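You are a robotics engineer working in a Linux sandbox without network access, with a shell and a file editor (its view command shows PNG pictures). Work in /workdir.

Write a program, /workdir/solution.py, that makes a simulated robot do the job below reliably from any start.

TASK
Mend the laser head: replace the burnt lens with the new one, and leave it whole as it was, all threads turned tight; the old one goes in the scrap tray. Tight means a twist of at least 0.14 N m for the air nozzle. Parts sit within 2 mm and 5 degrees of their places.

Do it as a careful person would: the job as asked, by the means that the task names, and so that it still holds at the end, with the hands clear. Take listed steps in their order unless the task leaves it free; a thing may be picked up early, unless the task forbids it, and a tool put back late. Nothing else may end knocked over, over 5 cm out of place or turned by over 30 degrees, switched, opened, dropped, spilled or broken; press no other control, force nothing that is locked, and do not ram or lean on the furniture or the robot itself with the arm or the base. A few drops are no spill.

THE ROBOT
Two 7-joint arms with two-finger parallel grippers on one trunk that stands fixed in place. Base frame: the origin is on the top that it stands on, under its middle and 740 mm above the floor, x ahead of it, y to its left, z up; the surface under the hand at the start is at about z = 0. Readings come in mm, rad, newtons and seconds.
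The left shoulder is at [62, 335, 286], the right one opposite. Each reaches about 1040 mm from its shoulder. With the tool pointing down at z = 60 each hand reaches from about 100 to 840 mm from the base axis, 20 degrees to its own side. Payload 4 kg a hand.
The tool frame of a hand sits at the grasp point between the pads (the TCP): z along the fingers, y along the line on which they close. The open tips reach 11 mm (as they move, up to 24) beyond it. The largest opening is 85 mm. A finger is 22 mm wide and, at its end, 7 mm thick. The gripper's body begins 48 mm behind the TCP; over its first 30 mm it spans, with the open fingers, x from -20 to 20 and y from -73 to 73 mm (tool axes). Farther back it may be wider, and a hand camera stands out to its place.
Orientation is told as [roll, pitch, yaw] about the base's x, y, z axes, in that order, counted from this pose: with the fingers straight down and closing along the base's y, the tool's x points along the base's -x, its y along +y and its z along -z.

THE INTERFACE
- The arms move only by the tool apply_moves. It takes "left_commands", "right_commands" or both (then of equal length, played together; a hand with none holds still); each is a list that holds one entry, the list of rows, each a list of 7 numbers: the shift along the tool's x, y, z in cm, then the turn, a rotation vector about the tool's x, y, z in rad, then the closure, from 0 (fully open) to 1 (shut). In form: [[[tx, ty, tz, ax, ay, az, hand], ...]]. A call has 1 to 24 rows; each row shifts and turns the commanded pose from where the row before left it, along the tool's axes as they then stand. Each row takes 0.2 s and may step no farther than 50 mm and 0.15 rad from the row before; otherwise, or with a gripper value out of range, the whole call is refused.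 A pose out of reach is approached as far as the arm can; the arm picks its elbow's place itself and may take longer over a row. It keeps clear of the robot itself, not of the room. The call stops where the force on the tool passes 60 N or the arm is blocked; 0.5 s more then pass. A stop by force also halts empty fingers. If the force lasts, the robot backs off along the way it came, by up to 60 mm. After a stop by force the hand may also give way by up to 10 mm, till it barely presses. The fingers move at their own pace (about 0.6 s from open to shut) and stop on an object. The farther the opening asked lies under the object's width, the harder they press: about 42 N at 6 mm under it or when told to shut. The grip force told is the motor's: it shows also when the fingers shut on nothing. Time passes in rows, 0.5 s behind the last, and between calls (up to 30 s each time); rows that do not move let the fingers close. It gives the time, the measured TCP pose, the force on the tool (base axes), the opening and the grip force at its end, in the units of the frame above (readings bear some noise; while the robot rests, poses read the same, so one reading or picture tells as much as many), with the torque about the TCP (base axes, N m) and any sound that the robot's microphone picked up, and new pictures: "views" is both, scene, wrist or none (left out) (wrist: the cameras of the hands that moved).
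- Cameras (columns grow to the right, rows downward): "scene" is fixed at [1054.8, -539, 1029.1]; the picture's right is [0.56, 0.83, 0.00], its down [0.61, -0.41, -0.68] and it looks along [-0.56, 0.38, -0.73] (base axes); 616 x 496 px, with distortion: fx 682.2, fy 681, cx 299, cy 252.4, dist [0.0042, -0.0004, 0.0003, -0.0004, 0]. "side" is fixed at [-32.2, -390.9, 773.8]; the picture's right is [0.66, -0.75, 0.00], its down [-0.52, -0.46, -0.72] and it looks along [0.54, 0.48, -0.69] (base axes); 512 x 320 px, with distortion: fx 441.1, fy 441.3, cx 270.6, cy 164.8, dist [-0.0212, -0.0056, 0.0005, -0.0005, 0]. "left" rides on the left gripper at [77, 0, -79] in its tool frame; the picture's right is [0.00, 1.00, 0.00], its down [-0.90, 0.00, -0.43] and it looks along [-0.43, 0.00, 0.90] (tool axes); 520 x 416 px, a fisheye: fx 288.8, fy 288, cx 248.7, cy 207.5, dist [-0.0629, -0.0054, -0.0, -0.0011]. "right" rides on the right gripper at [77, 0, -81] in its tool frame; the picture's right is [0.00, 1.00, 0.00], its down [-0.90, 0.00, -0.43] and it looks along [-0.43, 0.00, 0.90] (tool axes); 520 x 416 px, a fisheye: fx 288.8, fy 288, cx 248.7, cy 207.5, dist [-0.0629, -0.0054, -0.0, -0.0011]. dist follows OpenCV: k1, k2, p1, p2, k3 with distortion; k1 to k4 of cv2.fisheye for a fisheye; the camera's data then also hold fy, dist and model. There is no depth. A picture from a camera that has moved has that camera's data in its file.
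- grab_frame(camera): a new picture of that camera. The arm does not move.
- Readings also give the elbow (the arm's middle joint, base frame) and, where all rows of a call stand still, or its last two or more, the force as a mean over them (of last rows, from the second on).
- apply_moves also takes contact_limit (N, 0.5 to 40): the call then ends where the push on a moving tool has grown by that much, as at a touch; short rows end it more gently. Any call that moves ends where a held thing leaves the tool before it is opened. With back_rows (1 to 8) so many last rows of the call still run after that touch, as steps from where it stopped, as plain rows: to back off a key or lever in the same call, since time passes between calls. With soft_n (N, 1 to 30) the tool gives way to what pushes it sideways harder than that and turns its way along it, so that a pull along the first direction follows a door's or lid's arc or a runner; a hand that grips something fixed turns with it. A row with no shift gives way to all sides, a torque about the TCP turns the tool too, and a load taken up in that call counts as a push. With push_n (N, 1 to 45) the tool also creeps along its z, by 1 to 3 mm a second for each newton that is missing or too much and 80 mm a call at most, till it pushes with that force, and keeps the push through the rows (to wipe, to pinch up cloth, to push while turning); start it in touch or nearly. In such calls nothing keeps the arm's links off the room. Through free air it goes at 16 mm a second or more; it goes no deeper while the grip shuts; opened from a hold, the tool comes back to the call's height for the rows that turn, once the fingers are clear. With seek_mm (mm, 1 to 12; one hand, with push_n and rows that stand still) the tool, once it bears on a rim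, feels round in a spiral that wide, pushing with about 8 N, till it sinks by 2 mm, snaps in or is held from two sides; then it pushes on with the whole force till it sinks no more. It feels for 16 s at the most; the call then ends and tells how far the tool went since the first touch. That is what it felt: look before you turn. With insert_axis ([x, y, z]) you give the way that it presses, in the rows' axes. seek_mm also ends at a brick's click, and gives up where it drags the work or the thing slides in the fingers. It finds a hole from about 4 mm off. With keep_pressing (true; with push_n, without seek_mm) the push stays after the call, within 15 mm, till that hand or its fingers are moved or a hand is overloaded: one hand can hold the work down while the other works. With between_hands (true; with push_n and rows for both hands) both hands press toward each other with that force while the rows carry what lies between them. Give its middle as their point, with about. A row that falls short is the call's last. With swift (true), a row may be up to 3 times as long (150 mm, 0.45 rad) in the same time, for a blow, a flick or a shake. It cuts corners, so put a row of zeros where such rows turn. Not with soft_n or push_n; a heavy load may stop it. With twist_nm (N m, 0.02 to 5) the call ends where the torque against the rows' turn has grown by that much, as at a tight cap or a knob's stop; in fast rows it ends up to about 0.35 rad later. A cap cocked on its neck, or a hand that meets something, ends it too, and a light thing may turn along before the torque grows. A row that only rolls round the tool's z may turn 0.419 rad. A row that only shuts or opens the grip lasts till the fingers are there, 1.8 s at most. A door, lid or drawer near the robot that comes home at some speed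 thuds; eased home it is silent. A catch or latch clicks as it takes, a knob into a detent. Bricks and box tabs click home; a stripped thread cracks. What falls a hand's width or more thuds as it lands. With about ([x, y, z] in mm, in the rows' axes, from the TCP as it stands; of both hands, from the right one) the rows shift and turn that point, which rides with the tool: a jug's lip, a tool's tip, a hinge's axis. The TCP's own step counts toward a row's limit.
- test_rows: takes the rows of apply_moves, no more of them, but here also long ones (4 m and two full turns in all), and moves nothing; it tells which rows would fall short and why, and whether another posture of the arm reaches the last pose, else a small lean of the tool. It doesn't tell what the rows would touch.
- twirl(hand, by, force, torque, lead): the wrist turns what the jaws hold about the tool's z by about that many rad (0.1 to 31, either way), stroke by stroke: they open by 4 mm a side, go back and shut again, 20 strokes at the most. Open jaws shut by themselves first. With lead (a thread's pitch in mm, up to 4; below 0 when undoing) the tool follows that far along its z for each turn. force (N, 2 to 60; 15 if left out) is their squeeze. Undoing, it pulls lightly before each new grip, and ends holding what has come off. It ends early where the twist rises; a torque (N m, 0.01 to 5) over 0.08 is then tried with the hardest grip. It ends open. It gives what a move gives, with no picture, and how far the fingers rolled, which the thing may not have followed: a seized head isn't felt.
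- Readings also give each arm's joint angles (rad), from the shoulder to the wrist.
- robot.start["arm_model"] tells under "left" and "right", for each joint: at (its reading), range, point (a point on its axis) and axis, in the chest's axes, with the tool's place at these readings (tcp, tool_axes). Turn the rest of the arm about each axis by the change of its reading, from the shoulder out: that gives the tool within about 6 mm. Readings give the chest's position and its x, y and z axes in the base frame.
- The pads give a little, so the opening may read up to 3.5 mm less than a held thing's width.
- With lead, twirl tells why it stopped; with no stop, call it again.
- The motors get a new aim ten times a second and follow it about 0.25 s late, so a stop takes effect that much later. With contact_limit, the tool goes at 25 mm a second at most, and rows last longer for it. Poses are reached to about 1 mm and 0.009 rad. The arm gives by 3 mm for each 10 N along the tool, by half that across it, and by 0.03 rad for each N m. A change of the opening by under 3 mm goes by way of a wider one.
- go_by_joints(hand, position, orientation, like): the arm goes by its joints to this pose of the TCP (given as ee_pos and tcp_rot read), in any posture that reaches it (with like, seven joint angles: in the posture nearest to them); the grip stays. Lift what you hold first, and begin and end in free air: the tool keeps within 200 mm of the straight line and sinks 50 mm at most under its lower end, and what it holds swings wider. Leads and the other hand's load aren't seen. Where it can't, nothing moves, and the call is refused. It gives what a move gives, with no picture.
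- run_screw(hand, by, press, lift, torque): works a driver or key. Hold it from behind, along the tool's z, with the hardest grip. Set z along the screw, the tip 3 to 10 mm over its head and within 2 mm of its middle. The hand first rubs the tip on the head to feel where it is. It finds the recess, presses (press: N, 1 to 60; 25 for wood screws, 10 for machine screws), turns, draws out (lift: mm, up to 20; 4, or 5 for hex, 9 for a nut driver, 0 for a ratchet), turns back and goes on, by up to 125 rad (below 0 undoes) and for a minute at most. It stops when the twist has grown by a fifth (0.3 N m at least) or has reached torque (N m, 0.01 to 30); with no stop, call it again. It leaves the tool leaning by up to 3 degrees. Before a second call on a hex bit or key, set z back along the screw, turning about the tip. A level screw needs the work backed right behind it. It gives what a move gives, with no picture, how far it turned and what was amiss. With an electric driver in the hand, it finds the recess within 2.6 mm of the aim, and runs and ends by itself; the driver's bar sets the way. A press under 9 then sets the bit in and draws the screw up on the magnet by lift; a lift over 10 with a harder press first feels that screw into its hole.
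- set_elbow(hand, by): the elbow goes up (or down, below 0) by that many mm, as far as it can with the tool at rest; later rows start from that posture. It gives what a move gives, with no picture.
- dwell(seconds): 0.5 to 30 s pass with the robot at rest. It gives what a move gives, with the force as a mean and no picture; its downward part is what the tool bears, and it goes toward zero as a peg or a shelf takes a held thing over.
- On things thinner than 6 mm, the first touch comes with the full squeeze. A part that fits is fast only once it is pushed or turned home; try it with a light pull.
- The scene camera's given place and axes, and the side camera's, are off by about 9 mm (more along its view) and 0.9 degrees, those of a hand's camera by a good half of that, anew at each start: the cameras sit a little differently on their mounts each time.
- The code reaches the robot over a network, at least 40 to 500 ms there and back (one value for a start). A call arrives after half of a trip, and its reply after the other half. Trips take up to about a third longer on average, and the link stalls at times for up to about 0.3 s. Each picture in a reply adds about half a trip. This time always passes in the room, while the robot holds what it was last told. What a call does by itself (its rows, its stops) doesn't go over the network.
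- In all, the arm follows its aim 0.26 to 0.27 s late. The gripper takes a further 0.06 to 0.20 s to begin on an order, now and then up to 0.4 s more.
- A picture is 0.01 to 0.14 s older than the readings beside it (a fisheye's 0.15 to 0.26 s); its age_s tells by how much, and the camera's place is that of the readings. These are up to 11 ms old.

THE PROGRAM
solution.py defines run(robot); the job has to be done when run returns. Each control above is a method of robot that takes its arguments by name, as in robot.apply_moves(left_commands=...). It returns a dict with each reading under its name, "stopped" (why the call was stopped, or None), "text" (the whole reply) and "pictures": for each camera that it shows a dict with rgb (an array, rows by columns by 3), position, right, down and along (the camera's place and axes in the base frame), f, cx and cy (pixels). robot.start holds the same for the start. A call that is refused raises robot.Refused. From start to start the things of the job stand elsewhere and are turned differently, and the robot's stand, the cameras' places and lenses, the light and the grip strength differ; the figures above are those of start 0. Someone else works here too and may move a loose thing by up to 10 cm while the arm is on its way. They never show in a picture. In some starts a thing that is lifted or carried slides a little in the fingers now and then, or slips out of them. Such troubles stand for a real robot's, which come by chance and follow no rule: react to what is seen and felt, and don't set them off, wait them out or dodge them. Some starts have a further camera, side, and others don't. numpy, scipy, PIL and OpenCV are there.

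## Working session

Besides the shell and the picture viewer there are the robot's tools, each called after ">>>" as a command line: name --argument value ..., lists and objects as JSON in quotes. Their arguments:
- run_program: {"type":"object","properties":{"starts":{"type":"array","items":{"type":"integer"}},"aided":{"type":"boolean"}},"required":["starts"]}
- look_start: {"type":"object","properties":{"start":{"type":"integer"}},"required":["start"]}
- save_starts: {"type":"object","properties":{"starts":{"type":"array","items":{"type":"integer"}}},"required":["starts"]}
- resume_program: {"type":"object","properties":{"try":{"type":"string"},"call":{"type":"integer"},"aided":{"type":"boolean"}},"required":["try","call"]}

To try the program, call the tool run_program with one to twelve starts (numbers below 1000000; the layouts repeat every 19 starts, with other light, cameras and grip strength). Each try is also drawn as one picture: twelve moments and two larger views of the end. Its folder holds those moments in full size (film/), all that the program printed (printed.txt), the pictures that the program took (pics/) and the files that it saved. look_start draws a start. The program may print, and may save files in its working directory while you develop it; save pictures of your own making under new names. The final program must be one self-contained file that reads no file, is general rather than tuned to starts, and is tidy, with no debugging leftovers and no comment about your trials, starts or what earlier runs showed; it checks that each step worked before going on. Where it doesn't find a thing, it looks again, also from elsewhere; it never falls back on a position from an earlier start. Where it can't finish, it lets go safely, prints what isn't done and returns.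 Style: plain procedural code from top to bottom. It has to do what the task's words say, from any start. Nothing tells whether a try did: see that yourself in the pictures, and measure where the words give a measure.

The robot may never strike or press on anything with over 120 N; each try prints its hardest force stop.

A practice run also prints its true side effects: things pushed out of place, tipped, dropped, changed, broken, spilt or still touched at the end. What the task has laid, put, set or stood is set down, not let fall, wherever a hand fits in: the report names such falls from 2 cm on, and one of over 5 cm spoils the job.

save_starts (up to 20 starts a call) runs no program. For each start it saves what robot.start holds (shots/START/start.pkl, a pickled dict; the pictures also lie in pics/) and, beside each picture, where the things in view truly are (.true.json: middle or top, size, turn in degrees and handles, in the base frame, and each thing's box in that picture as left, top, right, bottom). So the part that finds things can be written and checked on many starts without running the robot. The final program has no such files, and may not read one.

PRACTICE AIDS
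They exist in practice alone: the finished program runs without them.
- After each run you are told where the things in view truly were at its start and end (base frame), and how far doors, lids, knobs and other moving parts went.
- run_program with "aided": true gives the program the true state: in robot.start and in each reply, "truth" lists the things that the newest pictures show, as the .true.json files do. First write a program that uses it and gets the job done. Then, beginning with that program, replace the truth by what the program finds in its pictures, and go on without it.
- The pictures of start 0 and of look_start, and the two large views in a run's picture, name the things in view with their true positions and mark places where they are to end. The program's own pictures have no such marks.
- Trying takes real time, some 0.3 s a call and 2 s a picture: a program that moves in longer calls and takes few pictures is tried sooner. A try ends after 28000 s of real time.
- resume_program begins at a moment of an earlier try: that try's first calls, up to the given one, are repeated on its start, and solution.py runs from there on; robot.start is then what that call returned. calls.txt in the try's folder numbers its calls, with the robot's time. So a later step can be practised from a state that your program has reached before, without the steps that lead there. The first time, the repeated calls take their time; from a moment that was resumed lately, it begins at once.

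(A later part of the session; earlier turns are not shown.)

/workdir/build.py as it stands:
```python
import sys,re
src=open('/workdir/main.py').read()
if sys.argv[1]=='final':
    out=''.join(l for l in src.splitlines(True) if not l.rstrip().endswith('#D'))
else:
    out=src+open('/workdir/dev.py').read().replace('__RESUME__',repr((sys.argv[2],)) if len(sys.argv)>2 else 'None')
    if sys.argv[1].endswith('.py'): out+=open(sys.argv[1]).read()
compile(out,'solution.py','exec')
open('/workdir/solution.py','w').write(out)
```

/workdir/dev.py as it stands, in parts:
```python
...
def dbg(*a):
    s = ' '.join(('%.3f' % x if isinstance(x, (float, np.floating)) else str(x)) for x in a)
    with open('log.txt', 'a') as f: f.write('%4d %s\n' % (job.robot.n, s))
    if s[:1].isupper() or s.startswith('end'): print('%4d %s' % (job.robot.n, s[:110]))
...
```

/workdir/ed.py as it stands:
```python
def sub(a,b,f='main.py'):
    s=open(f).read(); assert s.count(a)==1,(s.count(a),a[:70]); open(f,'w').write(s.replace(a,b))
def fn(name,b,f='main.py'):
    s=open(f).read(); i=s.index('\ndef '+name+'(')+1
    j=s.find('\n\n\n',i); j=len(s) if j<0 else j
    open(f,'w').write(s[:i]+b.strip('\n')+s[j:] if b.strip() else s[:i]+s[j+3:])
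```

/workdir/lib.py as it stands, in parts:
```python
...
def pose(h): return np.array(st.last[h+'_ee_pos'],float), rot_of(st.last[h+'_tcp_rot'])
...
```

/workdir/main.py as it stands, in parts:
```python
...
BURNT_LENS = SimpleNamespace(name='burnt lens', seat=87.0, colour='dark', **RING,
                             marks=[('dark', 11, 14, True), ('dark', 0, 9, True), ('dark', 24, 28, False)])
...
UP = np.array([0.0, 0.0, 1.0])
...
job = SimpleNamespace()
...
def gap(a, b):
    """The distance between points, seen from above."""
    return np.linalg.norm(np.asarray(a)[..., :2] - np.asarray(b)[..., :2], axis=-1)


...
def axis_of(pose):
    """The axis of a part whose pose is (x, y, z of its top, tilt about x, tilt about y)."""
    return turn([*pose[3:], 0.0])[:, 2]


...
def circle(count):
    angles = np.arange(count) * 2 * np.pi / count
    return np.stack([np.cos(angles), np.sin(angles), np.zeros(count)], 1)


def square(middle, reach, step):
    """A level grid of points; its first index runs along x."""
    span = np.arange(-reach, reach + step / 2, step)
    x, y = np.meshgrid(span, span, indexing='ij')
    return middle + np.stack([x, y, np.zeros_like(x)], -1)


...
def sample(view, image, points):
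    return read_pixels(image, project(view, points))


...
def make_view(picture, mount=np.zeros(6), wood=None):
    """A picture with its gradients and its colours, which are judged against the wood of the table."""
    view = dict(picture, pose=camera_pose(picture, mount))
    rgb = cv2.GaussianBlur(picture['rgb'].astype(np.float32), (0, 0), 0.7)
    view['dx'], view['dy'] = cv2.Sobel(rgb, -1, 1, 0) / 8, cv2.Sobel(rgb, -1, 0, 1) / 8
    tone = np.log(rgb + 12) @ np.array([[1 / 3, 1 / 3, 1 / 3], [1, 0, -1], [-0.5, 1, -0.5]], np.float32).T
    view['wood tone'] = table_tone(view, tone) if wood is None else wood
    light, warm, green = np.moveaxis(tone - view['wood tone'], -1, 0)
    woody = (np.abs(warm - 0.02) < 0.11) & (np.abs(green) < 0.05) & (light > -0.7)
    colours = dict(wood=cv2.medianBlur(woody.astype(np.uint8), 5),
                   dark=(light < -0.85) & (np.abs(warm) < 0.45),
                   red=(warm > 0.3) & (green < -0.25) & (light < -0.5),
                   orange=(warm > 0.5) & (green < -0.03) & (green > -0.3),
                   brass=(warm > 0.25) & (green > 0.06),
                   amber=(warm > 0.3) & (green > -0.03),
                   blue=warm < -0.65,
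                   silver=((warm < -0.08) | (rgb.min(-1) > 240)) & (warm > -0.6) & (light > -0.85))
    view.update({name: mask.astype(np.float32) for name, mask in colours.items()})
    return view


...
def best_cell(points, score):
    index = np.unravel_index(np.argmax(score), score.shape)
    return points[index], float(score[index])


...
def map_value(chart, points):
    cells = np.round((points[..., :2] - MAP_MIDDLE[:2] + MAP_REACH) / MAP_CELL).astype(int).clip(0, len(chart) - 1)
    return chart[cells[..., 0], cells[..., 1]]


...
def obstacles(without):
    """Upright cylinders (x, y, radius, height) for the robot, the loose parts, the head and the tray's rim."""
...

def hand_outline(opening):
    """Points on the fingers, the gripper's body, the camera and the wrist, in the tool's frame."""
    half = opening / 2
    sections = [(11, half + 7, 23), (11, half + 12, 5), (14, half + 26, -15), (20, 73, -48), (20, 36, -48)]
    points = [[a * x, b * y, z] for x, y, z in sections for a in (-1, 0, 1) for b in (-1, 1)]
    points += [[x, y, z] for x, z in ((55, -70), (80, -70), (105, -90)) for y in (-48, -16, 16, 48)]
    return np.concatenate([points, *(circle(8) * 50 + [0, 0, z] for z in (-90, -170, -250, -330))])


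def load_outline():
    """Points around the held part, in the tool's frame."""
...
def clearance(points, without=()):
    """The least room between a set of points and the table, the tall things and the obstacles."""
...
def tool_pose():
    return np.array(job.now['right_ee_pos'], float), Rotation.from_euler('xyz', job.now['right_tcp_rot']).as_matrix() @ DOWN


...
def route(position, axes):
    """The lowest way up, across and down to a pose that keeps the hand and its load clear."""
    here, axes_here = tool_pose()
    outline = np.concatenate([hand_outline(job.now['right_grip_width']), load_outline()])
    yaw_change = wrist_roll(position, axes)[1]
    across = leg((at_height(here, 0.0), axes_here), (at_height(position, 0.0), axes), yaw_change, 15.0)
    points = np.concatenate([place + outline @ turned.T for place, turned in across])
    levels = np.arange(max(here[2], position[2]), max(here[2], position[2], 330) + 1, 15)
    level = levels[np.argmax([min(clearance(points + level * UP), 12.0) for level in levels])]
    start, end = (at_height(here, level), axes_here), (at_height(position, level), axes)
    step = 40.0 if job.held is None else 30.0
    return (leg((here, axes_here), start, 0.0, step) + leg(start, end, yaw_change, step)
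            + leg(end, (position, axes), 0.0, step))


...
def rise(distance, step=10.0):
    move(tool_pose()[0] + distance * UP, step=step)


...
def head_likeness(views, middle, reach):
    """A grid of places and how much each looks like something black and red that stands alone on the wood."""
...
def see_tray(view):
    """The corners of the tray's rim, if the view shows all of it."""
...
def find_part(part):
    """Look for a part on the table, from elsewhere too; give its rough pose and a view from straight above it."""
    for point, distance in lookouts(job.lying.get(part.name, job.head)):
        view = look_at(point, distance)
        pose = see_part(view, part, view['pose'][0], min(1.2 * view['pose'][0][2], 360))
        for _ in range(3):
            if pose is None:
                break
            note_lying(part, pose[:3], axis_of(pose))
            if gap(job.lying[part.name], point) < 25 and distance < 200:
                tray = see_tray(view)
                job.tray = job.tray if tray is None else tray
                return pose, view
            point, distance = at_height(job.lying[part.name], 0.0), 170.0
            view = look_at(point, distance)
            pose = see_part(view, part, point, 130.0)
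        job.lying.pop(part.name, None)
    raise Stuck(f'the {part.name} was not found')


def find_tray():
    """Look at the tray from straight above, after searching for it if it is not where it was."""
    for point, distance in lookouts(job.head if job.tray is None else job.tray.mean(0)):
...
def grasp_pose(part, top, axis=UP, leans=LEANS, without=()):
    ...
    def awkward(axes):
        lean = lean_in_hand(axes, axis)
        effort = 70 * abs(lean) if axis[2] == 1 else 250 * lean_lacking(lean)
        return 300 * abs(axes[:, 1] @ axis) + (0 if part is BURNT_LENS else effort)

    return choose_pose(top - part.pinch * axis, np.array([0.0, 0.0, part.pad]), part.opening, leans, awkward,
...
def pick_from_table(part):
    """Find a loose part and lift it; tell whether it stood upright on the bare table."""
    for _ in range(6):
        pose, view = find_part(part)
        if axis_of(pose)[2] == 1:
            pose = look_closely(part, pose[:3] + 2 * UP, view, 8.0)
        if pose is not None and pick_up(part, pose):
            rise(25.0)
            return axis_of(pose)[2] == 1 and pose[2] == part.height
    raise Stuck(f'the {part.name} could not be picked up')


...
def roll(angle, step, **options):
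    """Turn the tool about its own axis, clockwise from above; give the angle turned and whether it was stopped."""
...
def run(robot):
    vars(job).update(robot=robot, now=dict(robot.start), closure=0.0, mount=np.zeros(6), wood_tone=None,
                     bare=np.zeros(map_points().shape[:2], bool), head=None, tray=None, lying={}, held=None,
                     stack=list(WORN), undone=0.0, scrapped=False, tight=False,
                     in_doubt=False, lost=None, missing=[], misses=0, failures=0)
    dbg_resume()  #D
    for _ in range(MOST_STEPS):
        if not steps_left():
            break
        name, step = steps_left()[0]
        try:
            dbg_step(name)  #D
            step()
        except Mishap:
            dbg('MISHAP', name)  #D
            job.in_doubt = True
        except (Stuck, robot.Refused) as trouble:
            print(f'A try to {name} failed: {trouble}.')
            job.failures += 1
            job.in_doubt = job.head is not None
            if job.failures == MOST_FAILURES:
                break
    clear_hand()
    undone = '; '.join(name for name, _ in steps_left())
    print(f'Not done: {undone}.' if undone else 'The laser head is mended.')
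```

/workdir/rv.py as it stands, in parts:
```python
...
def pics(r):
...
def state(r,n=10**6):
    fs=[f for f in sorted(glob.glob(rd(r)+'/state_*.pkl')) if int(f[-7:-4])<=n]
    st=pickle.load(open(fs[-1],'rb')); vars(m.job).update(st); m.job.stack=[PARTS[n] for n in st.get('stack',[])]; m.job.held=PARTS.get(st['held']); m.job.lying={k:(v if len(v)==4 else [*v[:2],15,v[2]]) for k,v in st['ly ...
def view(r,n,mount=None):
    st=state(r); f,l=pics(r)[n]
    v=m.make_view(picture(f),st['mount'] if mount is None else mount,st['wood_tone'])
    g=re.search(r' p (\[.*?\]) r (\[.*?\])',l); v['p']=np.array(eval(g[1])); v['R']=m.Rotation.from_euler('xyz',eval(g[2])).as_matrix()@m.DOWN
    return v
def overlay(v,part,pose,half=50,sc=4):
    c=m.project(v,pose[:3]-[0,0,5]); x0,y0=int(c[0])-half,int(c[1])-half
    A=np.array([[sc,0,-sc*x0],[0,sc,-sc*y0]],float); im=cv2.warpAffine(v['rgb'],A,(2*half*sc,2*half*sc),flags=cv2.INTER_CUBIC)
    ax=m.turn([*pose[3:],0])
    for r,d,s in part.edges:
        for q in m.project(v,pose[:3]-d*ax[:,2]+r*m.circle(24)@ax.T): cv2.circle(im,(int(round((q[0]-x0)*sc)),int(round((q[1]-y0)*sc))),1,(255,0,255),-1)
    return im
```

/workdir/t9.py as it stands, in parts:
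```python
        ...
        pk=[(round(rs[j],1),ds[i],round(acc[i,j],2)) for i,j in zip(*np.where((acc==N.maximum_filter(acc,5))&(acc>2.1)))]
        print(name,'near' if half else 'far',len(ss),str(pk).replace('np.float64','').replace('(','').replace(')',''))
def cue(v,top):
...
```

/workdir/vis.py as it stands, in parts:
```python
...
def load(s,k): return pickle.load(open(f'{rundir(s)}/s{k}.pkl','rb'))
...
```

```bash
cd /workdir && cat > t23.py <<'EOF'
from rv import *
from multiprocessing import Pool
m.dbg=lambda *a:None
cv2.setNumThreads(1)
def one(d):
    s=pickle.load(open(d+'/start.pkl','rb'))
    T={}
    for f in glob.glob(d+'/pics/*.true.json'):
        for t in json.load(open(f))['things']: T[t['name']]=t
    views=[m.make_view(p) for p in s['pictures'].values()]
    points,score=m.head_likeness(views,m.MAP_MIDDLE,420)
    for c in m.ROBOT_COLUMNS: score[m.gap(points,c)<c[2]+70]=0
    p,b=m.best_cell(points,score)
    h=np.array(T['air nozzle']['centre']) if 'air nozzle' in T else np.zeros(3)
    other=score[m.gap(points,h)>70].max()
    return int(d.split('/')[1]),m.gap(p,h),b/other,len(views),np.array(s['right_ee_pos']),np.array(s['left_ee_pos']),h
if __name__=='__main__':
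    with Pool(2) as P: R=P.map(one,glob.glob('shots/*'))
    R.sort(key=lambda r:r[2])
    for r in R[:14]: print(r[0],'err %.0f ratio %.2f'%r[1:3],r[3],r[6])
    print('worst err',sorted([(round(r[1]),r[0]) for r in R])[-6:], 'cams',np.bincount([r[3] for r in R]))
    A=np.array([r[4] for r in R]); print('right',A.min(0),A.max(0)); A=np.array([r[5] for r in R]); print('left',A.min(0),A.max(0))
    print(sorted({(r[0]%19,*r[6][:2]) for r in R}))
EOF
python t23.py | sed 's/np.float64//g'
```

```text
8 err 9 ratio 2.17 4 [237. 128. 102.]
30 err 23 ratio 2.53 4 [472. -63. 102.]
1052 err 1 ratio 2.58 4 [287. 228. 102.]
0 err 15 ratio 2.81 4 [322. -13. 102.]
1040 err 10 ratio 3.06 4 [337. 178. 102.]
1045 err 7 ratio 3.44 4 [322. -13. 102.]
1011 err 19 ratio 3.47 4 [322. -13. 102.]
20 err 1 ratio 3.50 4 [237. 228. 102.]
1034 err 6 ratio 3.52 4 [237. 128. 102.]
1005 err 7 ratio 3.68 4 [287. 178. 102.]
6 err 9 ratio 3.70 4 [237.  28. 102.]
11 err 9 ratio 3.74 4 [472. -63. 102.]
1010 err 6 ratio 3.75 4 [287. 178. 102.]
34 err 14 ratio 3.77 4 [472. -63. 102.]
worst err [(17, 5), (18, 4), (18, 1055), (19, 1011), (23, 30), (23, 1030)] cams [ 0  0  0  0 98]
right [ 315.  -302.7  294.2] [481.3  80.2 417.2]
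left [329.5  68.1 315.6] [482.3 597.6 423.2]
[(0, (322.0), (-13.0)), (1, (237.0), (228.0)), (2, (337.0), (178.0)), (3, (287.0), (178.0)), (4, (322.0), (-13.0)), (5, (237.0), (128.0)), (6, (237.0), (28.0)), (7, (287.0), (228.0)), (8, (237.0), (128.0)), (9, (237.0), (128.0)), (10, (287.0), (178.0)), (11, (472.0), (-63.0)), (12, (572.0), (-63.0)), (13, (472.0), (-63.0)), (14, (337.0), (178.0)), (15, (472.0), (-63.0)), (16, (472.0), (-63.0)), (17, (287.0), (178.0)), (18, (237.0), (28.0))]
```

```bash
cd /workdir && cat > t24.py <<'EOF'
# tone statistics of the parts, as the hand camera sees them from straight above in find_part / find_tray
from rv import *
from multiprocessing import Pool
m.dbg=lambda *a:None
cv2.setNumThreads(1)
def tone(v):
    rgb=cv2.GaussianBlur(v['rgb'].astype(np.float32),(0,0),.7)
    return np.log(rgb+12)@np.array([[1/3,1/3,1/3],[1,0,-1],[-.5,1,-.5]],np.float32).T-v['wood tone']
def one(r):
    try:
        L=open(r+'/log.txt').read(); P=pics(r); st=state(r)
    except Exception: return None
    if not L.startswith('   0'): return None
    out={}
    g=re.search(r'(\d+) == put the burnt',L)
    if g and st['tray'] is not None:
        n=min(k for k in P if k>int(g[1])); v=view(r,n); t=tone(v); c=st['tray'].mean(0)
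        pts=np.array([c+s*(p-c) for a,b in zip(st['tray'],np.roll(st['tray'],1,0)) for p in np.linspace(a,b,20) for s in np.linspace(0,.93,20)]); pts[:,2]=22
        x=m.sample(v,t,pts[None])[0]; out['tray']=np.percentile(x,[3,50,97],0).T.ravel()
    for name,key,rad in (('new lens','rim',(11.5,13.5)),('new lens','glass',(1,5)),('spacer','rim',(11.5,13.5)),('air ring','rim',(11.5,13.5)),('burnt lens','rim',(11.5,13.5))):
        g=re.search(r'(\d+)   see %s \[(.*?)\] edge (\S+) match (\S+)'%name,L)
        if g and float(g[4])>0.5:
            v=view(r,int(g[1])); p=np.array(g[2].split(),float)[:3]
            x=m.sample(v,tone(v),p+np.linspace(*rad,3)[:,None,None]*m.circle(24)).reshape(-1,3)
            out[name+' '+key]=np.array([*np.percentile(x,[10,50,90],0).T.ravel(),float(g[3]),float(g[4])])
    return r,out
if __name__=='__main__':
    with Pool(2) as P: R=[x for x in P.map(one,sorted(glob.glob('runs/029_*')+glob.glob('runs/031_*')+glob.glob('runs/028_*')+glob.glob('runs/037_*'))) if x]
    print(len(R),'light lo/med/hi, warm lo/med/hi, green lo/med/hi, edge, match')
    for k in R[1][1]:
        A=np.array([o[k] for r,o in R if k in o]); print(k,len(A))
        for q in (0,10,50,90,100): print('   ',q,np.percentile(A,q,0))
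EOF
python t24.py
```

```text
48 light lo/med/hi, warm lo/med/hi, green lo/med/hi, edge, match
tray 45
    0 [-1.35 -0.75 -0.59  0.04  0.8   1.11 -0.13 -0.06 -0.01]
    10 [-1.23 -0.61 -0.54  0.09  0.87  1.13 -0.11 -0.05 -0.01]
    50 [-1.16 -0.52 -0.47  0.62  0.94  1.19 -0.1  -0.03  0.  ]
    90 [-1.05 -0.45 -0.3   0.77  0.96  1.24 -0.09 -0.02  0.02]
    100 [-0.85 -0.36 -0.1   0.82  0.97  1.28 -0.08 -0.01  0.03]
spacer rim 44
    0 [-1.33 -1.18 -1.01 -1.67 -1.54 -1.29 -0.12 -0.07 -0.04  5.75  0.92]
    10 [-1.17 -1.07 -0.89 -1.61 -1.52 -1.25 -0.1  -0.05 -0.02  5.98  0.94]
    50 [-1.04 -0.95 -0.79 -1.57 -1.47 -1.12 -0.08 -0.03 -0.    6.47  0.98]
    90 [-0.91 -0.81 -0.65 -1.55 -1.41 -0.99 -0.06 -0.02  0.    6.86  0.99]
    100 [-0.83 -0.65 -0.39 -1.42 -1.3  -0.52 -0.05 -0.01  0.02  8.46  1.  ]
air ring rim 43
    0 [-1.12 -0.96 -0.85  0.    0.46  0.79  0.    0.1   0.25  5.33  0.62]
    10 [-1.01 -0.9  -0.78  0.52  0.74  0.81  0.15  0.22  0.25  5.54  0.99]
    50 [-0.9  -0.82 -0.69  0.61  0.77  0.83  0.18  0.24  0.26  6.02  1.  ]
    90 [-0.77 -0.64 -0.46  0.67  0.78  0.86  0.2   0.25  0.27  6.78  1.  ]
    100 [-0.33 -0.02  0.11  0.71  0.81  0.94  0.22  0.25  0.28  9.03  1.  ]
burnt lens rim 45
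    0 [-1.48 -1.35 -1.3  -0.04 -0.01  0.04 -0.08 -0.06 -0.05  4.97  0.95]
    10 [-1.44 -1.32 -1.26 -0.04 -0.    0.12 -0.08 -0.06 -0.05  5.13  0.96]
    50 [-1.37 -1.25 -1.19 -0.02  0.01  0.17 -0.07 -0.06 -0.04  5.46  0.98]
    90 [-1.3  -1.16 -1.1  -0.01  0.03  0.21 -0.07 -0.05 -0.04  6.07  0.99]
    100 [-1.27 -1.13 -1.01 -0.    0.05  0.24 -0.05 -0.04 -0.02  7.16  1.  ]
```

```bash
cd /workdir && python - <<'EOF'
from ed import *
sub("orange=(warm > 0.5) & (green < -0.03) & (green > -0.3),","orange=(warm > 0.5) & (green < 0.09) & (green > -0.25),")
sub("""    levels = np.arange(max(here[2], position[2]), max(here[2], position[2], 330) + 1, 15)
""","""    levels = np.arange(max(min(here[2], 300), position[2]), max(position[2], 330) + 1, 15)
""")
EOF
sed -i "s/for k in R\[1\]\[1\]:/for k in ('new lens rim','new lens glass'):/" t24.py; python t24.py
cat > t25.py <<'EOF'
from rv import *
from multiprocessing import Pool
cv2.setNumThreads(1)
def one(r):
    try:
        L=open(r+'/log.txt').read(); P=pics(r); st=state(r)
    except Exception: return None
    g=re.search(r'(\d+) == put the burnt',L)
    if not g or not L.startswith('   0'): return None
    out=[]
    for n in sorted(k for k in P if k>int(g[1]))[:2]+sorted(P)[:2]:
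        got=[]; m.dbg=lambda *a:got.append(a)
        t=m.see_tray(view(r,n))
        out.append([t is not None,*sorted(got[-1][2]),got[-1][4]/np.prod(got[-1][2])] if got else [0,0,0,0])
    return r,np.array(out,float)
if __name__=='__main__':
    with Pool(2) as P: R=[x for x in P.map(one,sorted(glob.glob('runs/029_*')+glob.glob('runs/031_*')+glob.glob('runs/037_*'))) if x]
    A=np.array([o for r,o in R])
    for k in range(4):
        ok=A[:,k,0]>0; print(k,ok.sum(),len(A),np.percentile(A[ok,k,1:],[0,50,100],0).T.ravel())
    for r,o in R:
        if not o[:2,0].all(): print(r,o[:2].ravel())
EOF
python t25.py
```

```text
48 light lo/med/hi, warm lo/med/hi, green lo/med/hi, edge, match
new lens rim 45
    0 [-1.61 -1.26 -0.77 -0.31 -0.28 -0.25 -0.06 -0.05 -0.05  5.83  0.61]
    10 [-1.27 -0.67 -0.25 -0.28 -0.26 -0.23 -0.05 -0.05 -0.04  6.2   0.73]
    50 [-0.26 -0.15 -0.07 -0.26 -0.25 -0.17 -0.05 -0.05 -0.04  6.99  0.99]
    90 [-0.13  0.    0.11 -0.19 -0.13 -0.01 -0.04 -0.03 -0.01  9.38  1.  ]
    100 [ 0.    0.1   0.33  0.    0.    0.11  0.    0.    0.   10.08  1.  ]
new lens glass 45
    0 [-1.51 -1.48 -1.23 -0.28 -0.28 -0.26 -0.06 -0.05 -0.04  5.83  0.61]
    10 [-1.21 -1.11 -0.74 -0.18 -0.16 -0.15 -0.05 -0.03 -0.03  6.2   0.73]
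    50 [-0.88 -0.71 -0.61  0.78  0.99  1.18  0.16  0.24  0.32  6.99  0.99]
    90 [-0.3  -0.22 -0.05  1.15  1.4   1.7   0.31  0.44  0.57  9.38  1.  ]
    100 [ 0.    0.08  0.22  1.29  1.52  1.8   0.38  0.5   0.63 10.08  1.  ]
0 35 35 [ 83.62  84.13  85.07 108.11 108.66 109.27   0.98   0.99   0.99]
1 35 35 [ 83.38  84.16  84.87 108.22 108.77 109.23   0.98   0.98   0.99]
2 31 35 [ 81.47  83.38  92.96 106.88 118.82 123.84   0.81   0.97   0.98]
3 28 35 [ 83.1   85.47  93.14 107.37 116.73 118.68   0.92   0.97   0.98]
```

```bash
cd /workdir && sed -n '/^ 23[0-9] /p;/^ 24[0-6] /p' runs/037_start39/log.txt | cut -c1-170; sed -n '/^24[0-6] /p;/^36[0-6] /p' runs/037_start39/trace.txt | cut -c1-170;  awk '$1>=355 && $1<=480' runs/037_start39/log.txt | grep -v " see \| tray" | cut -c1-150
```

```text
 232   is_at spacer [ 0.21  0.38 -0.  ] edge 8.722 colour 1.000
 232 == fit the air ring t 332.900 real 338
 233   pose [322.67 102.46 170.  ] yaw 2.967 tilt [ 0. -0.] cost 0.437 rank 0
 236   see air ring [393.67  90.76  17.     0.     0.  ] edge 4.645 match 0.573
 236   fallen [398.55  95.31  15.    -0.98   1.23] 3.619
 236   tray [190.33 -38.01] [114.85  94.75] 83.660 10004.000
 237   pose [388.05  86.66  31.67] yaw -2.443 tilt [ 0.32 -0.38] cost 359.011 rank 0
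 243   grip air ring 29.700 25.400 hold [ 4.07 -0.   20.98] 2.068 [0.2, 0.0, -0.2]
 245   pose [282.26  28.77  31.5 ] yaw 1.920 tilt [-0.47 -0.17] cost 57.259 rank 0
 246 STOP stopped in row 19 (right hand): the held thing left the tool; the commanded pose is now the measured one
 246 SLIPPED air ring [330.2  55.3 206.3] 21.400
 246 MISHAP fit the air ring
 246 == see where the parts are t 355.700 real 362
240 apply 1  t 345.2 p [388.5, 86.5, 68.6] r [-0.007, 0.498, -2.445] F [-0.1, -0.5, 0.2] Tz -0.02 w 48.2 j7 0.599 el 622.6 
241 apply 8 {'contact_limit': 6.0} t 347.4 p [386.7, 87.9, 33.1] r [-0.007, 0.498, -2.445] F [-0.4, 0.3, 0.6] Tz 0.0 w 48.2 j7 0.555 el 599.6 
242 apply 1  t 348.2 p [388.6, 86.9, 31.9] r [0.002, 0.497, -2.451] F [1.1, 0.0, 0.3] Tz -0.01 w 48.2 j7 0.555 el 597.8 
243 apply 1  t 349.9 p [388.3, 86.4, 31.5] r [0.002, 0.497, -2.451] F [0.2, 0.0, -0.2] Tz -0.01 w 29.7 j7 0.555 el 597.8 
244 apply 3  t 351.1 p [388.0, 86.4, 57.2] r [0.002, 0.496, -2.45] F [-0.5, 0.0, -0.1] Tz 0.0 w 29.7 j7 0.585 el 615.4 
245 test every row is in reach
246 apply 24  t 355.7 p [330.2, 55.3, 206.3] r [0.01, 0.293, 2.812] F [0.2, 0.5, -1.0] Tz -0.01 w 21.4 j7 -0.819 el 578.1 stopped in row 19 (right hand): the held thing l
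360 apply 1  t 505.1 p [335.4, 253.4, 33.1] r [0.002, -0.199, -1.396] F [-0.1, 0.3, -0.6] Tz -0.01 w 48.2 j7 0.565 el 429.3 
361 apply 1  t 505.9 p [337.3, 253.7, 33.9] r [-0.005, -0.202, -1.395] F [-0.9, -1.0, 0.2] Tz 0.0 w 48.2 j7 0.572 el 424.0 
362 apply 1  t 506.7 p [335.5, 253.9, 33.8] r [0.002, -0.199, -1.396] F [0.8, -0.1, -0.3] Tz -0.01 w 48.2 j7 0.565 el 430.5 
363 apply 1  t 507.9 p [335.6, 253.9, 33.9] r [0.002, -0.198, -1.396] F [0.3, 0.0, 0.2] Tz 0.01 w 30.0 j7 0.565 el 430.5 
364 apply 3  t 509.1 p [336.1, 254.0, 59.3] r [0.002, -0.199, -1.396] F [0.5, 0.1, -0.7] Tz -0.01 w 30.0 j7 0.571 el 440.4 
365 test every row is in reach
366 apply 24  t 512.3 p [334.7, 253.6, 222.3] r [-0.003, -0.19, -1.381] F [-0.8, -0.4, -1.4] Tz 0.0 w 20.0 j7 0.642 el 442.0 stopped in row 7 (right hand): the held thing
 355   pose [336.12 253.61  33.62] yaw -1.396 tilt [-0.2  -0.03] cost 149.801 rank 0
 363   grip air ring 30.000 22.100 hold [ 4.06  0.   18.46] 1.373 [0.3, 0.0, 0.2]
 365   pose [287.21  14.59  29.48] yaw -0.698 tilt [0.64 0.77] cost 50.647 rank 0
 366 SOUND ['heard: thud']
 366 STOP stopped in row 7 (right hand): the held thing left the tool; the commanded pose is now the measured one
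 366 SLIPPED air ring [334.7 253.6 222.3] 20.000
 366 MISHAP fit the air ring
 369   pose [249.45 159.6  221.  ] yaw -1.396 tilt [ 0. -0.] cost 0.006 rank 0
 372 ON HEAD air ring [242.79 222.42 115.     0.     0.  ] 5.760 0.185
 373   pose [249.45 159.6  209.  ] yaw -1.396 tilt [ 0. -0.] cost 0.001 rank 0
 376 ON HEAD spacer [236.76 228.08 103.     0.     0.  ] 5.880 0.983
 377   pose [236.76 228.08 117.5 ] yaw -1.396 tilt [ 0. -0.] cost 0.001 rank 0
 381   two views [237.  227.9  98.3   0.    0. ] 7.408 match 0.999 rim 0.596
 382   pose [346.71 185.14 170.  ] yaw -1.396 tilt [ 0. -0.] cost 0.000 rank 0
 386   pose [328.35 122.81 170.  ] yaw -1.396 tilt [ 0. -0.] cost 0.002 rank 0
 389 == fit the air ring t 534.600 real 526
 390   pose [326.89 121.49 170.  ] yaw -1.396 tilt [ 0. -0.] cost 0.002 rank 0
 394   pose [315.82 191.18  33.5 ] yaw 2.094 tilt [ 0. -0.] cost 12.717 rank 0
 399   two views [315.63 190.94  11.64   0.     0.  ] 5.734 match 1.000 rim -0.155
 399 OVERTURNED air ring
 400   pose [310.16 175.92  24.68] yaw -1.920 tilt [ 0.94 -0.34] cost 471.783 rank 0
 409   pose [291.88 125.4  170.  ] yaw -1.920 tilt [ 0. -0.] cost 0.000 rank 0
 413   pose [314.29 193.13  33.5 ] yaw 2.094 tilt [ 0. -0.] cost 10.186 rank 0
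 417   two views [315.64 190.39  12.15   0.     0.  ] 5.758 match 1.000 rim -0.122
 417 OVERTURNED air ring
 418   pose [310.17 175.36  24.68] yaw -1.920 tilt [ 0.94 -0.34] cost 468.902 rank 0
 427   pose [290.35 127.35 170.  ] yaw -1.920 tilt [ 0. -0.] cost 0.000 rank 0
 431   pose [316.03 189.82  33.5 ] yaw -2.793 tilt [ 0. -0.] cost 13.834 rank 0
 435   two views [315.26 190.05  11.23   0.     0.  ] 5.574 match 1.000 rim -0.108
 435 OVERTURNED air ring
 436   pose [309.79 175.02  24.68] yaw -1.920 tilt [ 0.94 -0.34] cost 467.599 rank 0
 445   pose [292.09 124.05 170.  ] yaw -1.920 tilt [ 0. -0.] cost 0.002 rank 0
 449   pose [313.1  192.83  33.5 ] yaw 2.094 tilt [ 0. -0.] cost 15.103 rank 0
 453   two views [315.56 190.78  11.     0.     0.  ] 5.887 match 1.000 rim -0.141
 453 OVERTURNED air ring
 454   pose [310.09 175.76  24.68] yaw -1.920 tilt [ 0.94 -0.34] cost 471.197 rank 0
 463   pose [289.16 127.05 170.  ] yaw -1.920 tilt [ 0. -0.] cost 0.000 rank 0
 467   pose [313.33 187.57  33.5 ] yaw -1.222 tilt [ 0. -0.] cost 23.348 rank 0
 471   two views [315.82 190.24  11.55   0.     0.  ] 5.453 match 1.000 rim -0.061
 475   grip air ring 30.100 21.000 hold [ 0.19  0.   14.55] 0.002 [0.1, -0.5, -0.5]
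 477   pose [279.83  23.86  38.05] yaw -2.443 tilt [ 0. -0.] cost 0.694 rank 0
 480   set down -5.452 0.600
```

```bash
cd /workdir && sed -n '/^40[0-8] /p' runs/037_start39/trace.txt | cut -c1-290; echo; awk '$1>=195 && $1<=290' runs/037_start49/log.txt | grep -v " tray" | cut -c1-150; sed -n '/^20[5-9] /p;/^21[0-4] /p' runs/037_start49/trace.txt | cut -c1-200
```

```text
400 test every row is in reach
401 apply 1  t 550.2 p [315.7, 191.3, 68.9] r [-0.004, 0.002, 2.094] F [0.2, 0.3, -0.5] Tz -0.01 w 48.2 j7 -1.672 el 515.3 
402 apply 24  t 555.7 p [311.0, 178.6, 112.6] r [-0.318, 0.831, -2.33] F [0.5, 0.6, 0.1] Tz -0.01 w 48.2 j7 0.332 el 587.5 
403 apply 5  t 557.3 p [310.2, 176.0, 60.3] r [0.002, 1.005, -1.922] F [-0.1, 0.6, -0.8] Tz 0.0 w 48.2 j7 0.508 el 511.1 
404 apply 1  t 558.1 p [311.0, 175.8, 61.2] r [-0.006, 1.0, -1.922] F [-0.7, -0.4, 0.7] Tz 0.02 w 48.2 j7 0.506 el 512.2 
405 apply 8 {'contact_limit': 6.0} t 559.5 p [311.2, 176.4, 53.2] r [-0.006, 0.998, -1.922] F [-1.1, 0.5, -0.2] Tz -0.02 w 48.2 j7 0.508 el 501.3 stopped in row 4 (right hand): the force on the tool changed by as much as was asked; the commanded pose now lies on the row's line, as far alon
406 apply 6 {'contact_limit': 6.0} t 560.6 p [311.1, 176.1, 53.3] r [-0.005, 0.997, -1.921] F [0.2, -0.2, 0.3] Tz 0.0 w 48.2 j7 0.506 el 503.7 stopped in row 2 (right hand): the force on the tool changed by as much as was asked; the commanded pose now lies on the row's line, as far along a
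407 apply 1  t 561.4 p [310.7, 176.1, 53.9] r [-0.005, 0.998, -1.922] F [0.1, 0.1, -0.1] Tz 0.04 w 48.2 j7 0.506 el 502.7 
408 apply 6  t 563.2 p [312.1, 175.3, 104.7] r [-0.004, 0.998, -1.922] F [-0.2, 0.4, -0.5] Tz -0.02 w 48.2 j7 0.478 el 557.9 

 198   grip new lens 31.800 32.400 hold [-0.75 -0.   14.1 ] 0.000 [1.2, -0.5, 0.3]
 200   pose [472.49 -63.03 107.6 ] yaw 2.793 tilt [ 0. -0.] cost 0.003 rank 0
 203   hold new lens [-0.75 -0.   14.1 ] shift [-1.44 -1.33 -0.  ] lean -0.117 edge 8.951
 208   above [-0.76  0.79  8.1 ]
 210   down [ 0.19 -0.57  1.5 ] [0.2, -0.1, -0.4]
 212   down [ 0.09 -0.47  1.5 ] [-0.3, 0.1, 0.5]
 213 STOP stopped in row 2 (right hand): it sank and bears again, or is held from two sides; the commanded pose is now the measured one
 213 SEEK new lens [-1.31 -1.47  1.8 ] [-0.7, -0.2, 2.0]
 213   down [-1.31 -1.47  1.8 ] [-0.7, -0.2, 2.0]
 216   hold new lens [-1.47 -1.33 14.1 ] shift [-0.7  -0.03 -0.01] lean -0.112 edge 9.062
 221   above [-1.12  0.24  8.49]
 223   down [ 0.07 -0.02  1.6 ] [0.2, 0.0, 0.2]
 225   down [-0.33 -0.02  1.4 ] [-1.2, 0.8, 0.1]
 226 STOP stopped in row 2 (right hand): it sank and bears again, or is held from two sides; the commanded pose is now the measured one
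 226 SEEK new lens [-0.33  2.18 -2.9 ] [0.0, 0.0, 0.5]
 226   down [-0.33  2.18 -2.9 ] [0.0, 0.0, 0.5]
 230   is_at new lens [ 0.7  -0.49 -0.01] edge 8.584 colour 1.000
 230 == fit the spacer t 336.700 real 323
 231   pose [295.24 -13.61 170.  ] yaw 2.793 tilt [ 0. -0.] cost 0.001 rank 0
 234   see spacer [361.71 -37.5   17.     0.     0.  ] edge 6.746 match 0.972
 235   pose [361.71 -37.5   33.5 ] yaw 1.920 tilt [ 0. -0.] cost 0.936 rank 0
 239   two views [361.68 -37.42  16.49   0.     0.  ] 7.674 match 0.993 rim 0.558
 243   grip spacer 30.100 35.500 hold [ 0.58  0.   15.2 ] 0.000 [-0.3, -0.7, 0.1]
 245   pose [471.58 -62.23 120.7 ] yaw 1.920 tilt [ 0. -0.] cost 0.003 rank 0
 248   hold spacer [ 0.58  0.   15.2 ] shift [-0.62 -0.37  0.  ] lean -0.057 edge 8.045
 253   above [-0.38 -0.95  8.5 ]
 255   down [-0.14  0.65 -0.  ] [-0.9, -0.2, 0.4]
 259   is_at spacer [ 0.05 -0.7  -0.  ] edge 9.036 colour 1.000
 259 == fit the air ring t 370.800 real 368
 260   pose [349.15 -51.9  170.  ] yaw 1.920 tilt [ 0. -0.] cost 0.003 rank 0
 263   see air ring [ 373.72 -118.21   17.      0.      0.  ] edge 6.597 match 1.000
 264   pose [ 373.72 -118.21   33.5 ] yaw 1.222 tilt [ 0. -0.] cost 0.347 rank 0
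 268   two views [ 373.5  -118.24   18.52    0.      0.  ] 7.536 match 1.000 rim 0.567
 272   grip air ring 29.300 35.500 hold [ 0.14 -0.   15.18] -0.002 [-1.0, 0.6, -0.2]
 274   pose [ 372.04 -119.9    38.68] yaw 1.222 tilt [ 0. -0.] cost 0.080 rank 0
 277   set down 1.491 1.100
 279 == see where the parts are t 396.300 real 398
 282   pose [495.72   3.   209.  ] yaw 1.222 tilt [ 0. -0.] cost 0.000 rank 0
 285 ON HEAD spacer [472.61 -63.08 103.     0.     0.  ] 6.461 1.000
 286   pose [472.61 -63.08 117.5 ] yaw 1.222 tilt [ 0. -0.] cost 0.000 rank 0
 290   two views [472.41 -62.98  99.89   0.     0.  ] 7.735 match 0.998 rim 0.534
 290 == fit the air ring t 407.500 real 410
205 apply 1  t 294.6 p [471.9, -63.4, 109.9] r [-0.005, 0.002, 2.798] F [0.3, -0.2, 0.5] Tz 0.0 w 31.8 j7 -0.166 el 541.7 
206 apply 1  t 295.5 p [473.9, -65.0, 108.4] r [0.003, -0.002, 2.796] F [0.7, -0.2, -0.3] Tz 0.02 w 31.8 j7 -0.169 el 537.1 
207 apply 1  t 296.4 p [473.2, -64.4, 109.3] r [-0.005, 0.002, 2.787] F [-0.5, -0.3, -0.6] Tz -0.01 w 31.8 j7 -0.171 el 537.7 
208 apply 1  t 297.2 p [472.0, -63.7, 109.2] r [0.004, -0.002, 2.796] F [-0.6, 0.2, -0.3] Tz 0.01 w 31.8 j7 -0.173 el 537.1 
209 apply 6 {'contact_limit': 4.0} t 299.0 p [472.9, -65.2, 102.7] r [0.004, -0.002, 2.796] F [-0.5, 0.1, 0.3] Tz -0.02 w 31.8 j7 -0.166 el 534.4 stopped in row 6 (right hand): the force on the tool c
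210 apply 3 {'contact_limit': 4.0} t 300.2 p [472.9, -65.1, 102.6] r [0.004, -0.002, 2.796] F [0.2, -0.1, -0.4] Tz 0.0 w 31.8 j7 -0.166 el 534.6 stopped in row 3 (right hand): the force on the tool ch
211 apply 3 {'contact_limit': 4.0} t 301.4 p [472.9, -65.0, 102.6] r [0.004, -0.002, 2.796] F [-0.1, -0.1, 0.4] Tz 0.01 w 31.8 j7 -0.168 el 534.1 stopped in row 3 (right hand): the force on the tool c
212 apply 3 {'contact_limit': 4.0} t 302.7 p [472.8, -65.0, 102.6] r [0.004, -0.002, 2.796] F [-0.3, 0.1, 0.5] Tz 0.0 w 31.8 j7 -0.169 el 534.1 stopped in row 3 (right hand): the force on the tool cha
213 apply 2 {'push_n': 8, 'seek_mm': 3, 'insert_axis': [0.0019999986666669337, -0.003999981333365866, 0.9999900000273333]} t 308.8 p [471.4, -66.0, 102.9] r [-0.012, 0.012, 2.807] F [-0.7, -0.2, 2.0] 
214 apply 4  t 310.2 p [471.7, -67.9, 117.8] r [-0.012, 0.012, 2.805] F [0.1, 0.4, -0.7] Tz -0.03 w 31.8 j7 -0.166 el 551.0 
```

```bash
cd /workdir && cat > t26.py <<'EOF'
from t24 import *
if __name__=='__main__':
    with Pool(2) as P: R=[x for x in P.map(one,sorted(glob.glob('runs/029_*')+glob.glob('runs/031_*')+glob.glob('runs/037_*'))) if x]
    ims=[]
    for r,o in R:
        k='new lens glass'
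        if k in o and (o[k][4]<.6 or o[k][-1]<.8):
            g=re.search(r'(\d+)   see new lens \[(.*?)\] edge (\S+) match (\S+)',open(r+'/log.txt').read())
            print(r,o[k],g[2]); ims.append(overlay(view(r,int(g[1])),m.NEW_LENS,np.array(g[2].split(),float),30,4))
    ims+=[0*ims[0]]*(-len(ims)%5)
    cv2.imwrite('a.png',np.vstack([np.hstack(ims[i:i+5]) for i in range(0,len(ims),5)])[...,::-1])
EOF
python t26.py
```

```text
runs/029_start10 [-0.88 -0.8  -0.73  0.45  0.99  1.18  0.06  0.24  0.32  8.69  0.66] 223.21  13.73  17.     0.     0.  
runs/029_start11 [-1.06 -0.94 -0.69  0.06  0.5   0.87 -0.04  0.06  0.18  8.7   0.95] 605.68 -47.51  17.     0.     0.  
runs/029_start12 [-0.1  -0.02  0.11 -0.28 -0.28 -0.26 -0.05 -0.05 -0.04  6.04  1.  ] 495.99 -17.75  17.     0.     0.  
runs/029_start14 [-0.99 -0.65 -0.65 -0.18 -0.17 -0.16 -0.04 -0.03 -0.03 10.08  0.79] 222.74 136.52  17.     0.     0.  
runs/029_start15 [ 0.    0.    0.    0.    0.    0.    0.    0.    0.   10.04  0.85]  587.82 -162.76   17.      0.      0.  
runs/029_start16 [-1.51 -1.48 -0.97 -0.18 -0.17 -0.15 -0.05 -0.03 -0.02  9.29  0.89] 574.84  47.92  17.     0.     0.  
runs/029_start17 [-1.31 -1.22 -0.56 -0.19  0.06  0.53 -0.05 -0.02  0.08 10.05  0.77] 149.04  70.8   17.     0.     0.  
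runs/029_start2 [-1.42 -1.29 -1.15 -0.16 -0.15 -0.14 -0.04 -0.03 -0.02  8.92  0.86] 210.59 144.53  17.     0.     0.  
runs/029_start5 [-0.79 -0.6  -0.54 -0.16  0.13  0.93 -0.03 -0.    0.22  8.96  0.91] 164.16  63.86  17.     0.     0.  
runs/029_start8 [-0.93 -0.8  -0.66  0.14  0.38  0.5  -0.03  0.03  0.06  8.29  0.66]  93.8  -58.87  17.     0.     0.  
runs/029_start9 [-0.59 -0.51 -0.12  0.11  0.75  1.   -0.01  0.15  0.25  8.39  0.76] 306.03 -52.22  17.     0.     0.  
```

View /workdir/a.png

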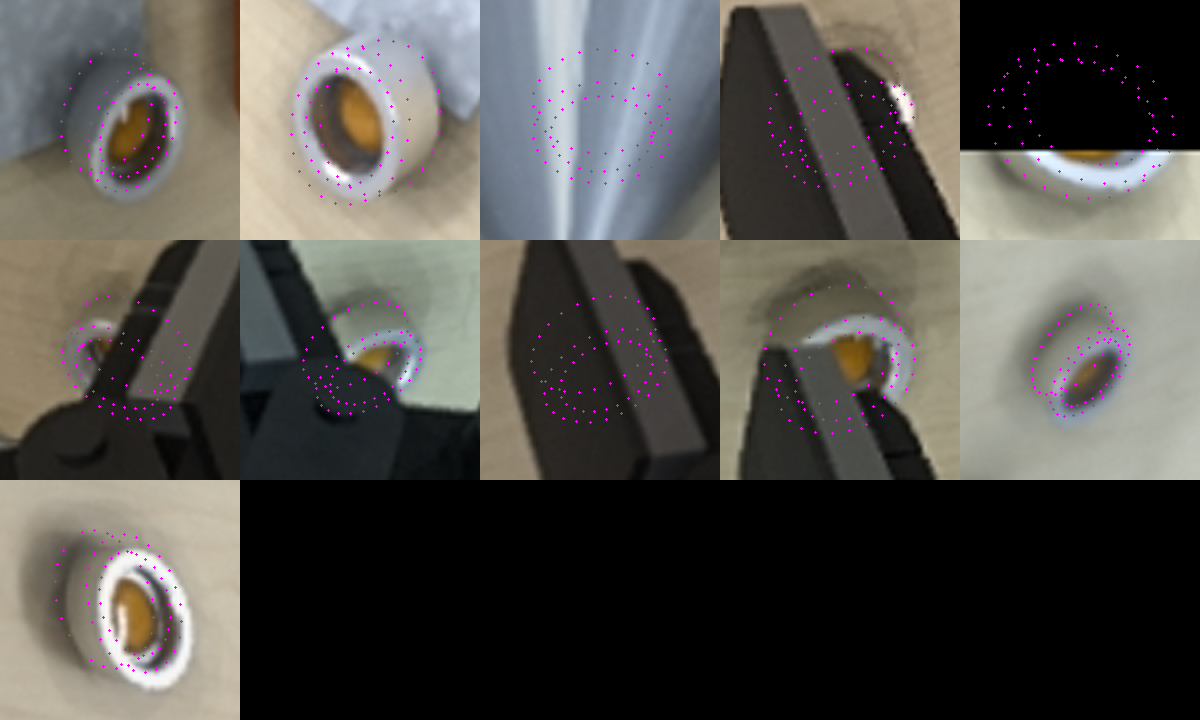

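```bash
cd /workdir && python - <<'EOF'
from rv import *
st=state('037_start39',400); print({k:np.round(v) for k,v in st['lying'].items()}, st['head'], st['tray'].mean(0))
m.job.now={'right_grip_width':48}
R=m.Rotation.from_euler('xyz',[-0.005, 0.997, -1.921]).as_matrix()@m.DOWN
for z in (53,24.7):
    pts=np.array([311,176,z])+m.hand_outline(48)@R.T
    print(z,m.clearance(pts,('air ring',)))
    for c in m.obstacles(('air ring',))[:8]:
        d=np.maximum(m.gap(pts,c)-c[2],pts[:,2]-c[3]); print('  ',c,d.min().round(1),m.hand_outline(48)[d.argmin()])
P=pics('037_start39'); print([k for k in P if 385<k<420])
cv2.imwrite('a.png',np.hstack([view('037_start39',n)['rgb'] for n in (393,412)])[...,::-1])
EOF
```

```text
{'air nozzle': array([289., 124.,  21.,  74.]), 'burnt lens': array([184., -42.,  15.,  17.]), 'air ring': array([315., 190.,  15.,  17.])} [237.29 228.53 139.  ] [186.29 -33.42   0.  ]
53 10.46631139219253
   [ 62. 335.  80. 900.] 155.1 [ 20. -73. -48.]
   [  62. -335.   60.  900.] 208.0 [ -50.    0. -330.]
   [  0.   0.  50. 900.] 133.5 [  -0.  -50. -330.]
   [288.96 123.73  21.    74.  ] 12.4 [-20. -36. -48.]
   [183.75 -42.44  15.    17.  ] 86.3 [ -50.    0. -170.]
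   [237.29 228.53  42.    62.  ] 10.5 [  0. -50. -15.]
   [237.29 228.53  22.    99.  ] 25.4 [ 14. -50. -15.]
   [137.93 -89.39   3.    22.  ] 124.7 [ -50.    0. -250.]
24.7 5.435614871919697
   [ 62. 335.  80. 900.] 155.1 [ 20. -73. -48.]
   [  62. -335.   60.  900.] 208.0 [ -50.    0. -330.]
   [  0.   0.  50. 900.] 133.5 [  -0.  -50. -330.]
   [288.96 123.73  21.    74.  ] 12.4 [-20. -36. -48.]
   [183.75 -42.44  15.    17.  ] 72.3 [ -35.36  -35.36 -170.  ]
   [237.29 228.53  42.    62.  ] 5.4 [ 14. -50. -15.]
   [237.29 228.53  22.    99.  ] 25.4 [ 14. -50. -15.]
   [137.93 -89.39   3.    22.  ] 99.1 [ -50.    0. -250.]
[389, 393, 399, 412, 417]
```

View /workdir/a.png

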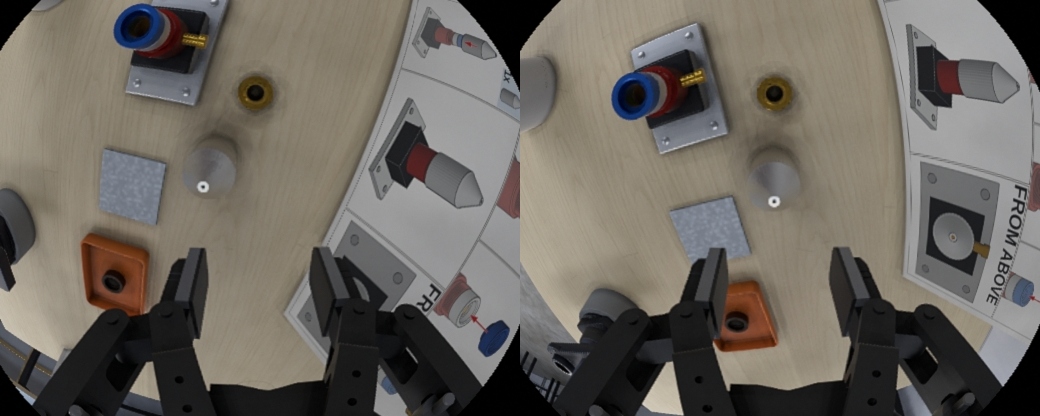

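```bash
cd /workdir && python - <<'EOF'
from ed import *
fn('hand_outline','''
def hand_outline(opening):
    """Points on the fingers (their tips first), the gripper's body, the camera and the wrist, in the tool's frame."""
    half = opening / 2
    sections = [(11, half + 7, 23), (11, half + 12, 5), (14, half + 26, -15)]
    points = [[a * x, b * y, z] for x, y, z in sections for a in (-1, 0, 1) for b in (-1, 1)]
    points += [[x, y, z] for x in (-20, 20) for y in (-73, -36, 0, 36, 73) for z in (-48, -72)]
    points += [[x, y, z] for x, z in ((55, -70), (80, -70), (105, -90)) for y in (-48, -16, 16, 48)]
    return np.concatenate([points, *(circle(8) * 50 - [0, 0, back] for back in range(90, 331, 40))])
''')
fn('clearance','''
def clearance(points, without=(), overhang=35.0):
    """The least room between points and the table, the obstacles and the tall things, which lean back by `overhang`."""
    height = points[:, 2]
    room = np.maximum(map_value(job.to_tall, points) + np.minimum(0.35 * height, overhang), height - 280).min()
    cylinders = obstacles(without)
    beside = gap(points[:, None], cylinders) - cylinders[:, 2]
    room = np.maximum(beside, height[:, None] - cylinders[:, 3]).min(initial=room)
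    return min(room, 20 * (height.min() - 2))
''')
sub("min(clearance(points + level * UP), 12.0)","min(clearance(points + level * UP, overhang=100.0), 12.0)")
sub("""        return 300 * abs(axes[:, 1] @ axis) + (0 if part is BURNT_LENS else effort)
""","""        failures = sum(gap(top, place) < 20 and np.trace(axes.T @ tried) > 2.8 for place, tried in job.failed_grasps)
        return 300 * abs(axes[:, 1] @ axis) + (0 if part is BURNT_LENS else effort) + 80 * failures
""")
sub("""        job.lying.pop(part.name, None)
        return True
    rise(50.0)
""","""        job.lying.pop(part.name, None)
        return True
    dbg('GRASP FAILED', part.name, tool_pose()[0] - position, job.now['right_grip_width'])  #D
    job.failed_grasps.append((top, axes))
    rise(50.0)
""")
sub('''    """Find a loose part and lift it; tell whether it stood upright on the bare table."""''','''    """Find a loose part and lift it; tell whether it stood upright on the bare table and is held square."""''')
sub("""            return axis_of(pose)[2] == 1 and pose[2] == part.height
""","""            return axis_of(pose)[2] == 1 and pose[2] == part.height and job.now['right_grip_width'] < part.width + 1
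""")
sub("missing=[], misses=0, failures=0)","missing=[], failed_grasps=[], misses=0, failures=0)")
EOF
python build.py dev && cp main.py main_v5.py; grep -h "  grip [nsa]" runs/03[17]*/log.txt | awk '{n=$3$4; w=($3=="spacer")?$4:$5; if($3=="spacer")n="spacer"; if(w>mx[n])mx[n]=w; if(!(n in mn)||w<mn[n])mn[n]=w} END{for(k in mx)print k,mn[k],mx[k]}'
```

```text
newlens 21.100 32.100
spacer 28.600 30.300
airnozzle 40.000 42.000
airring 29.100 30.300
```

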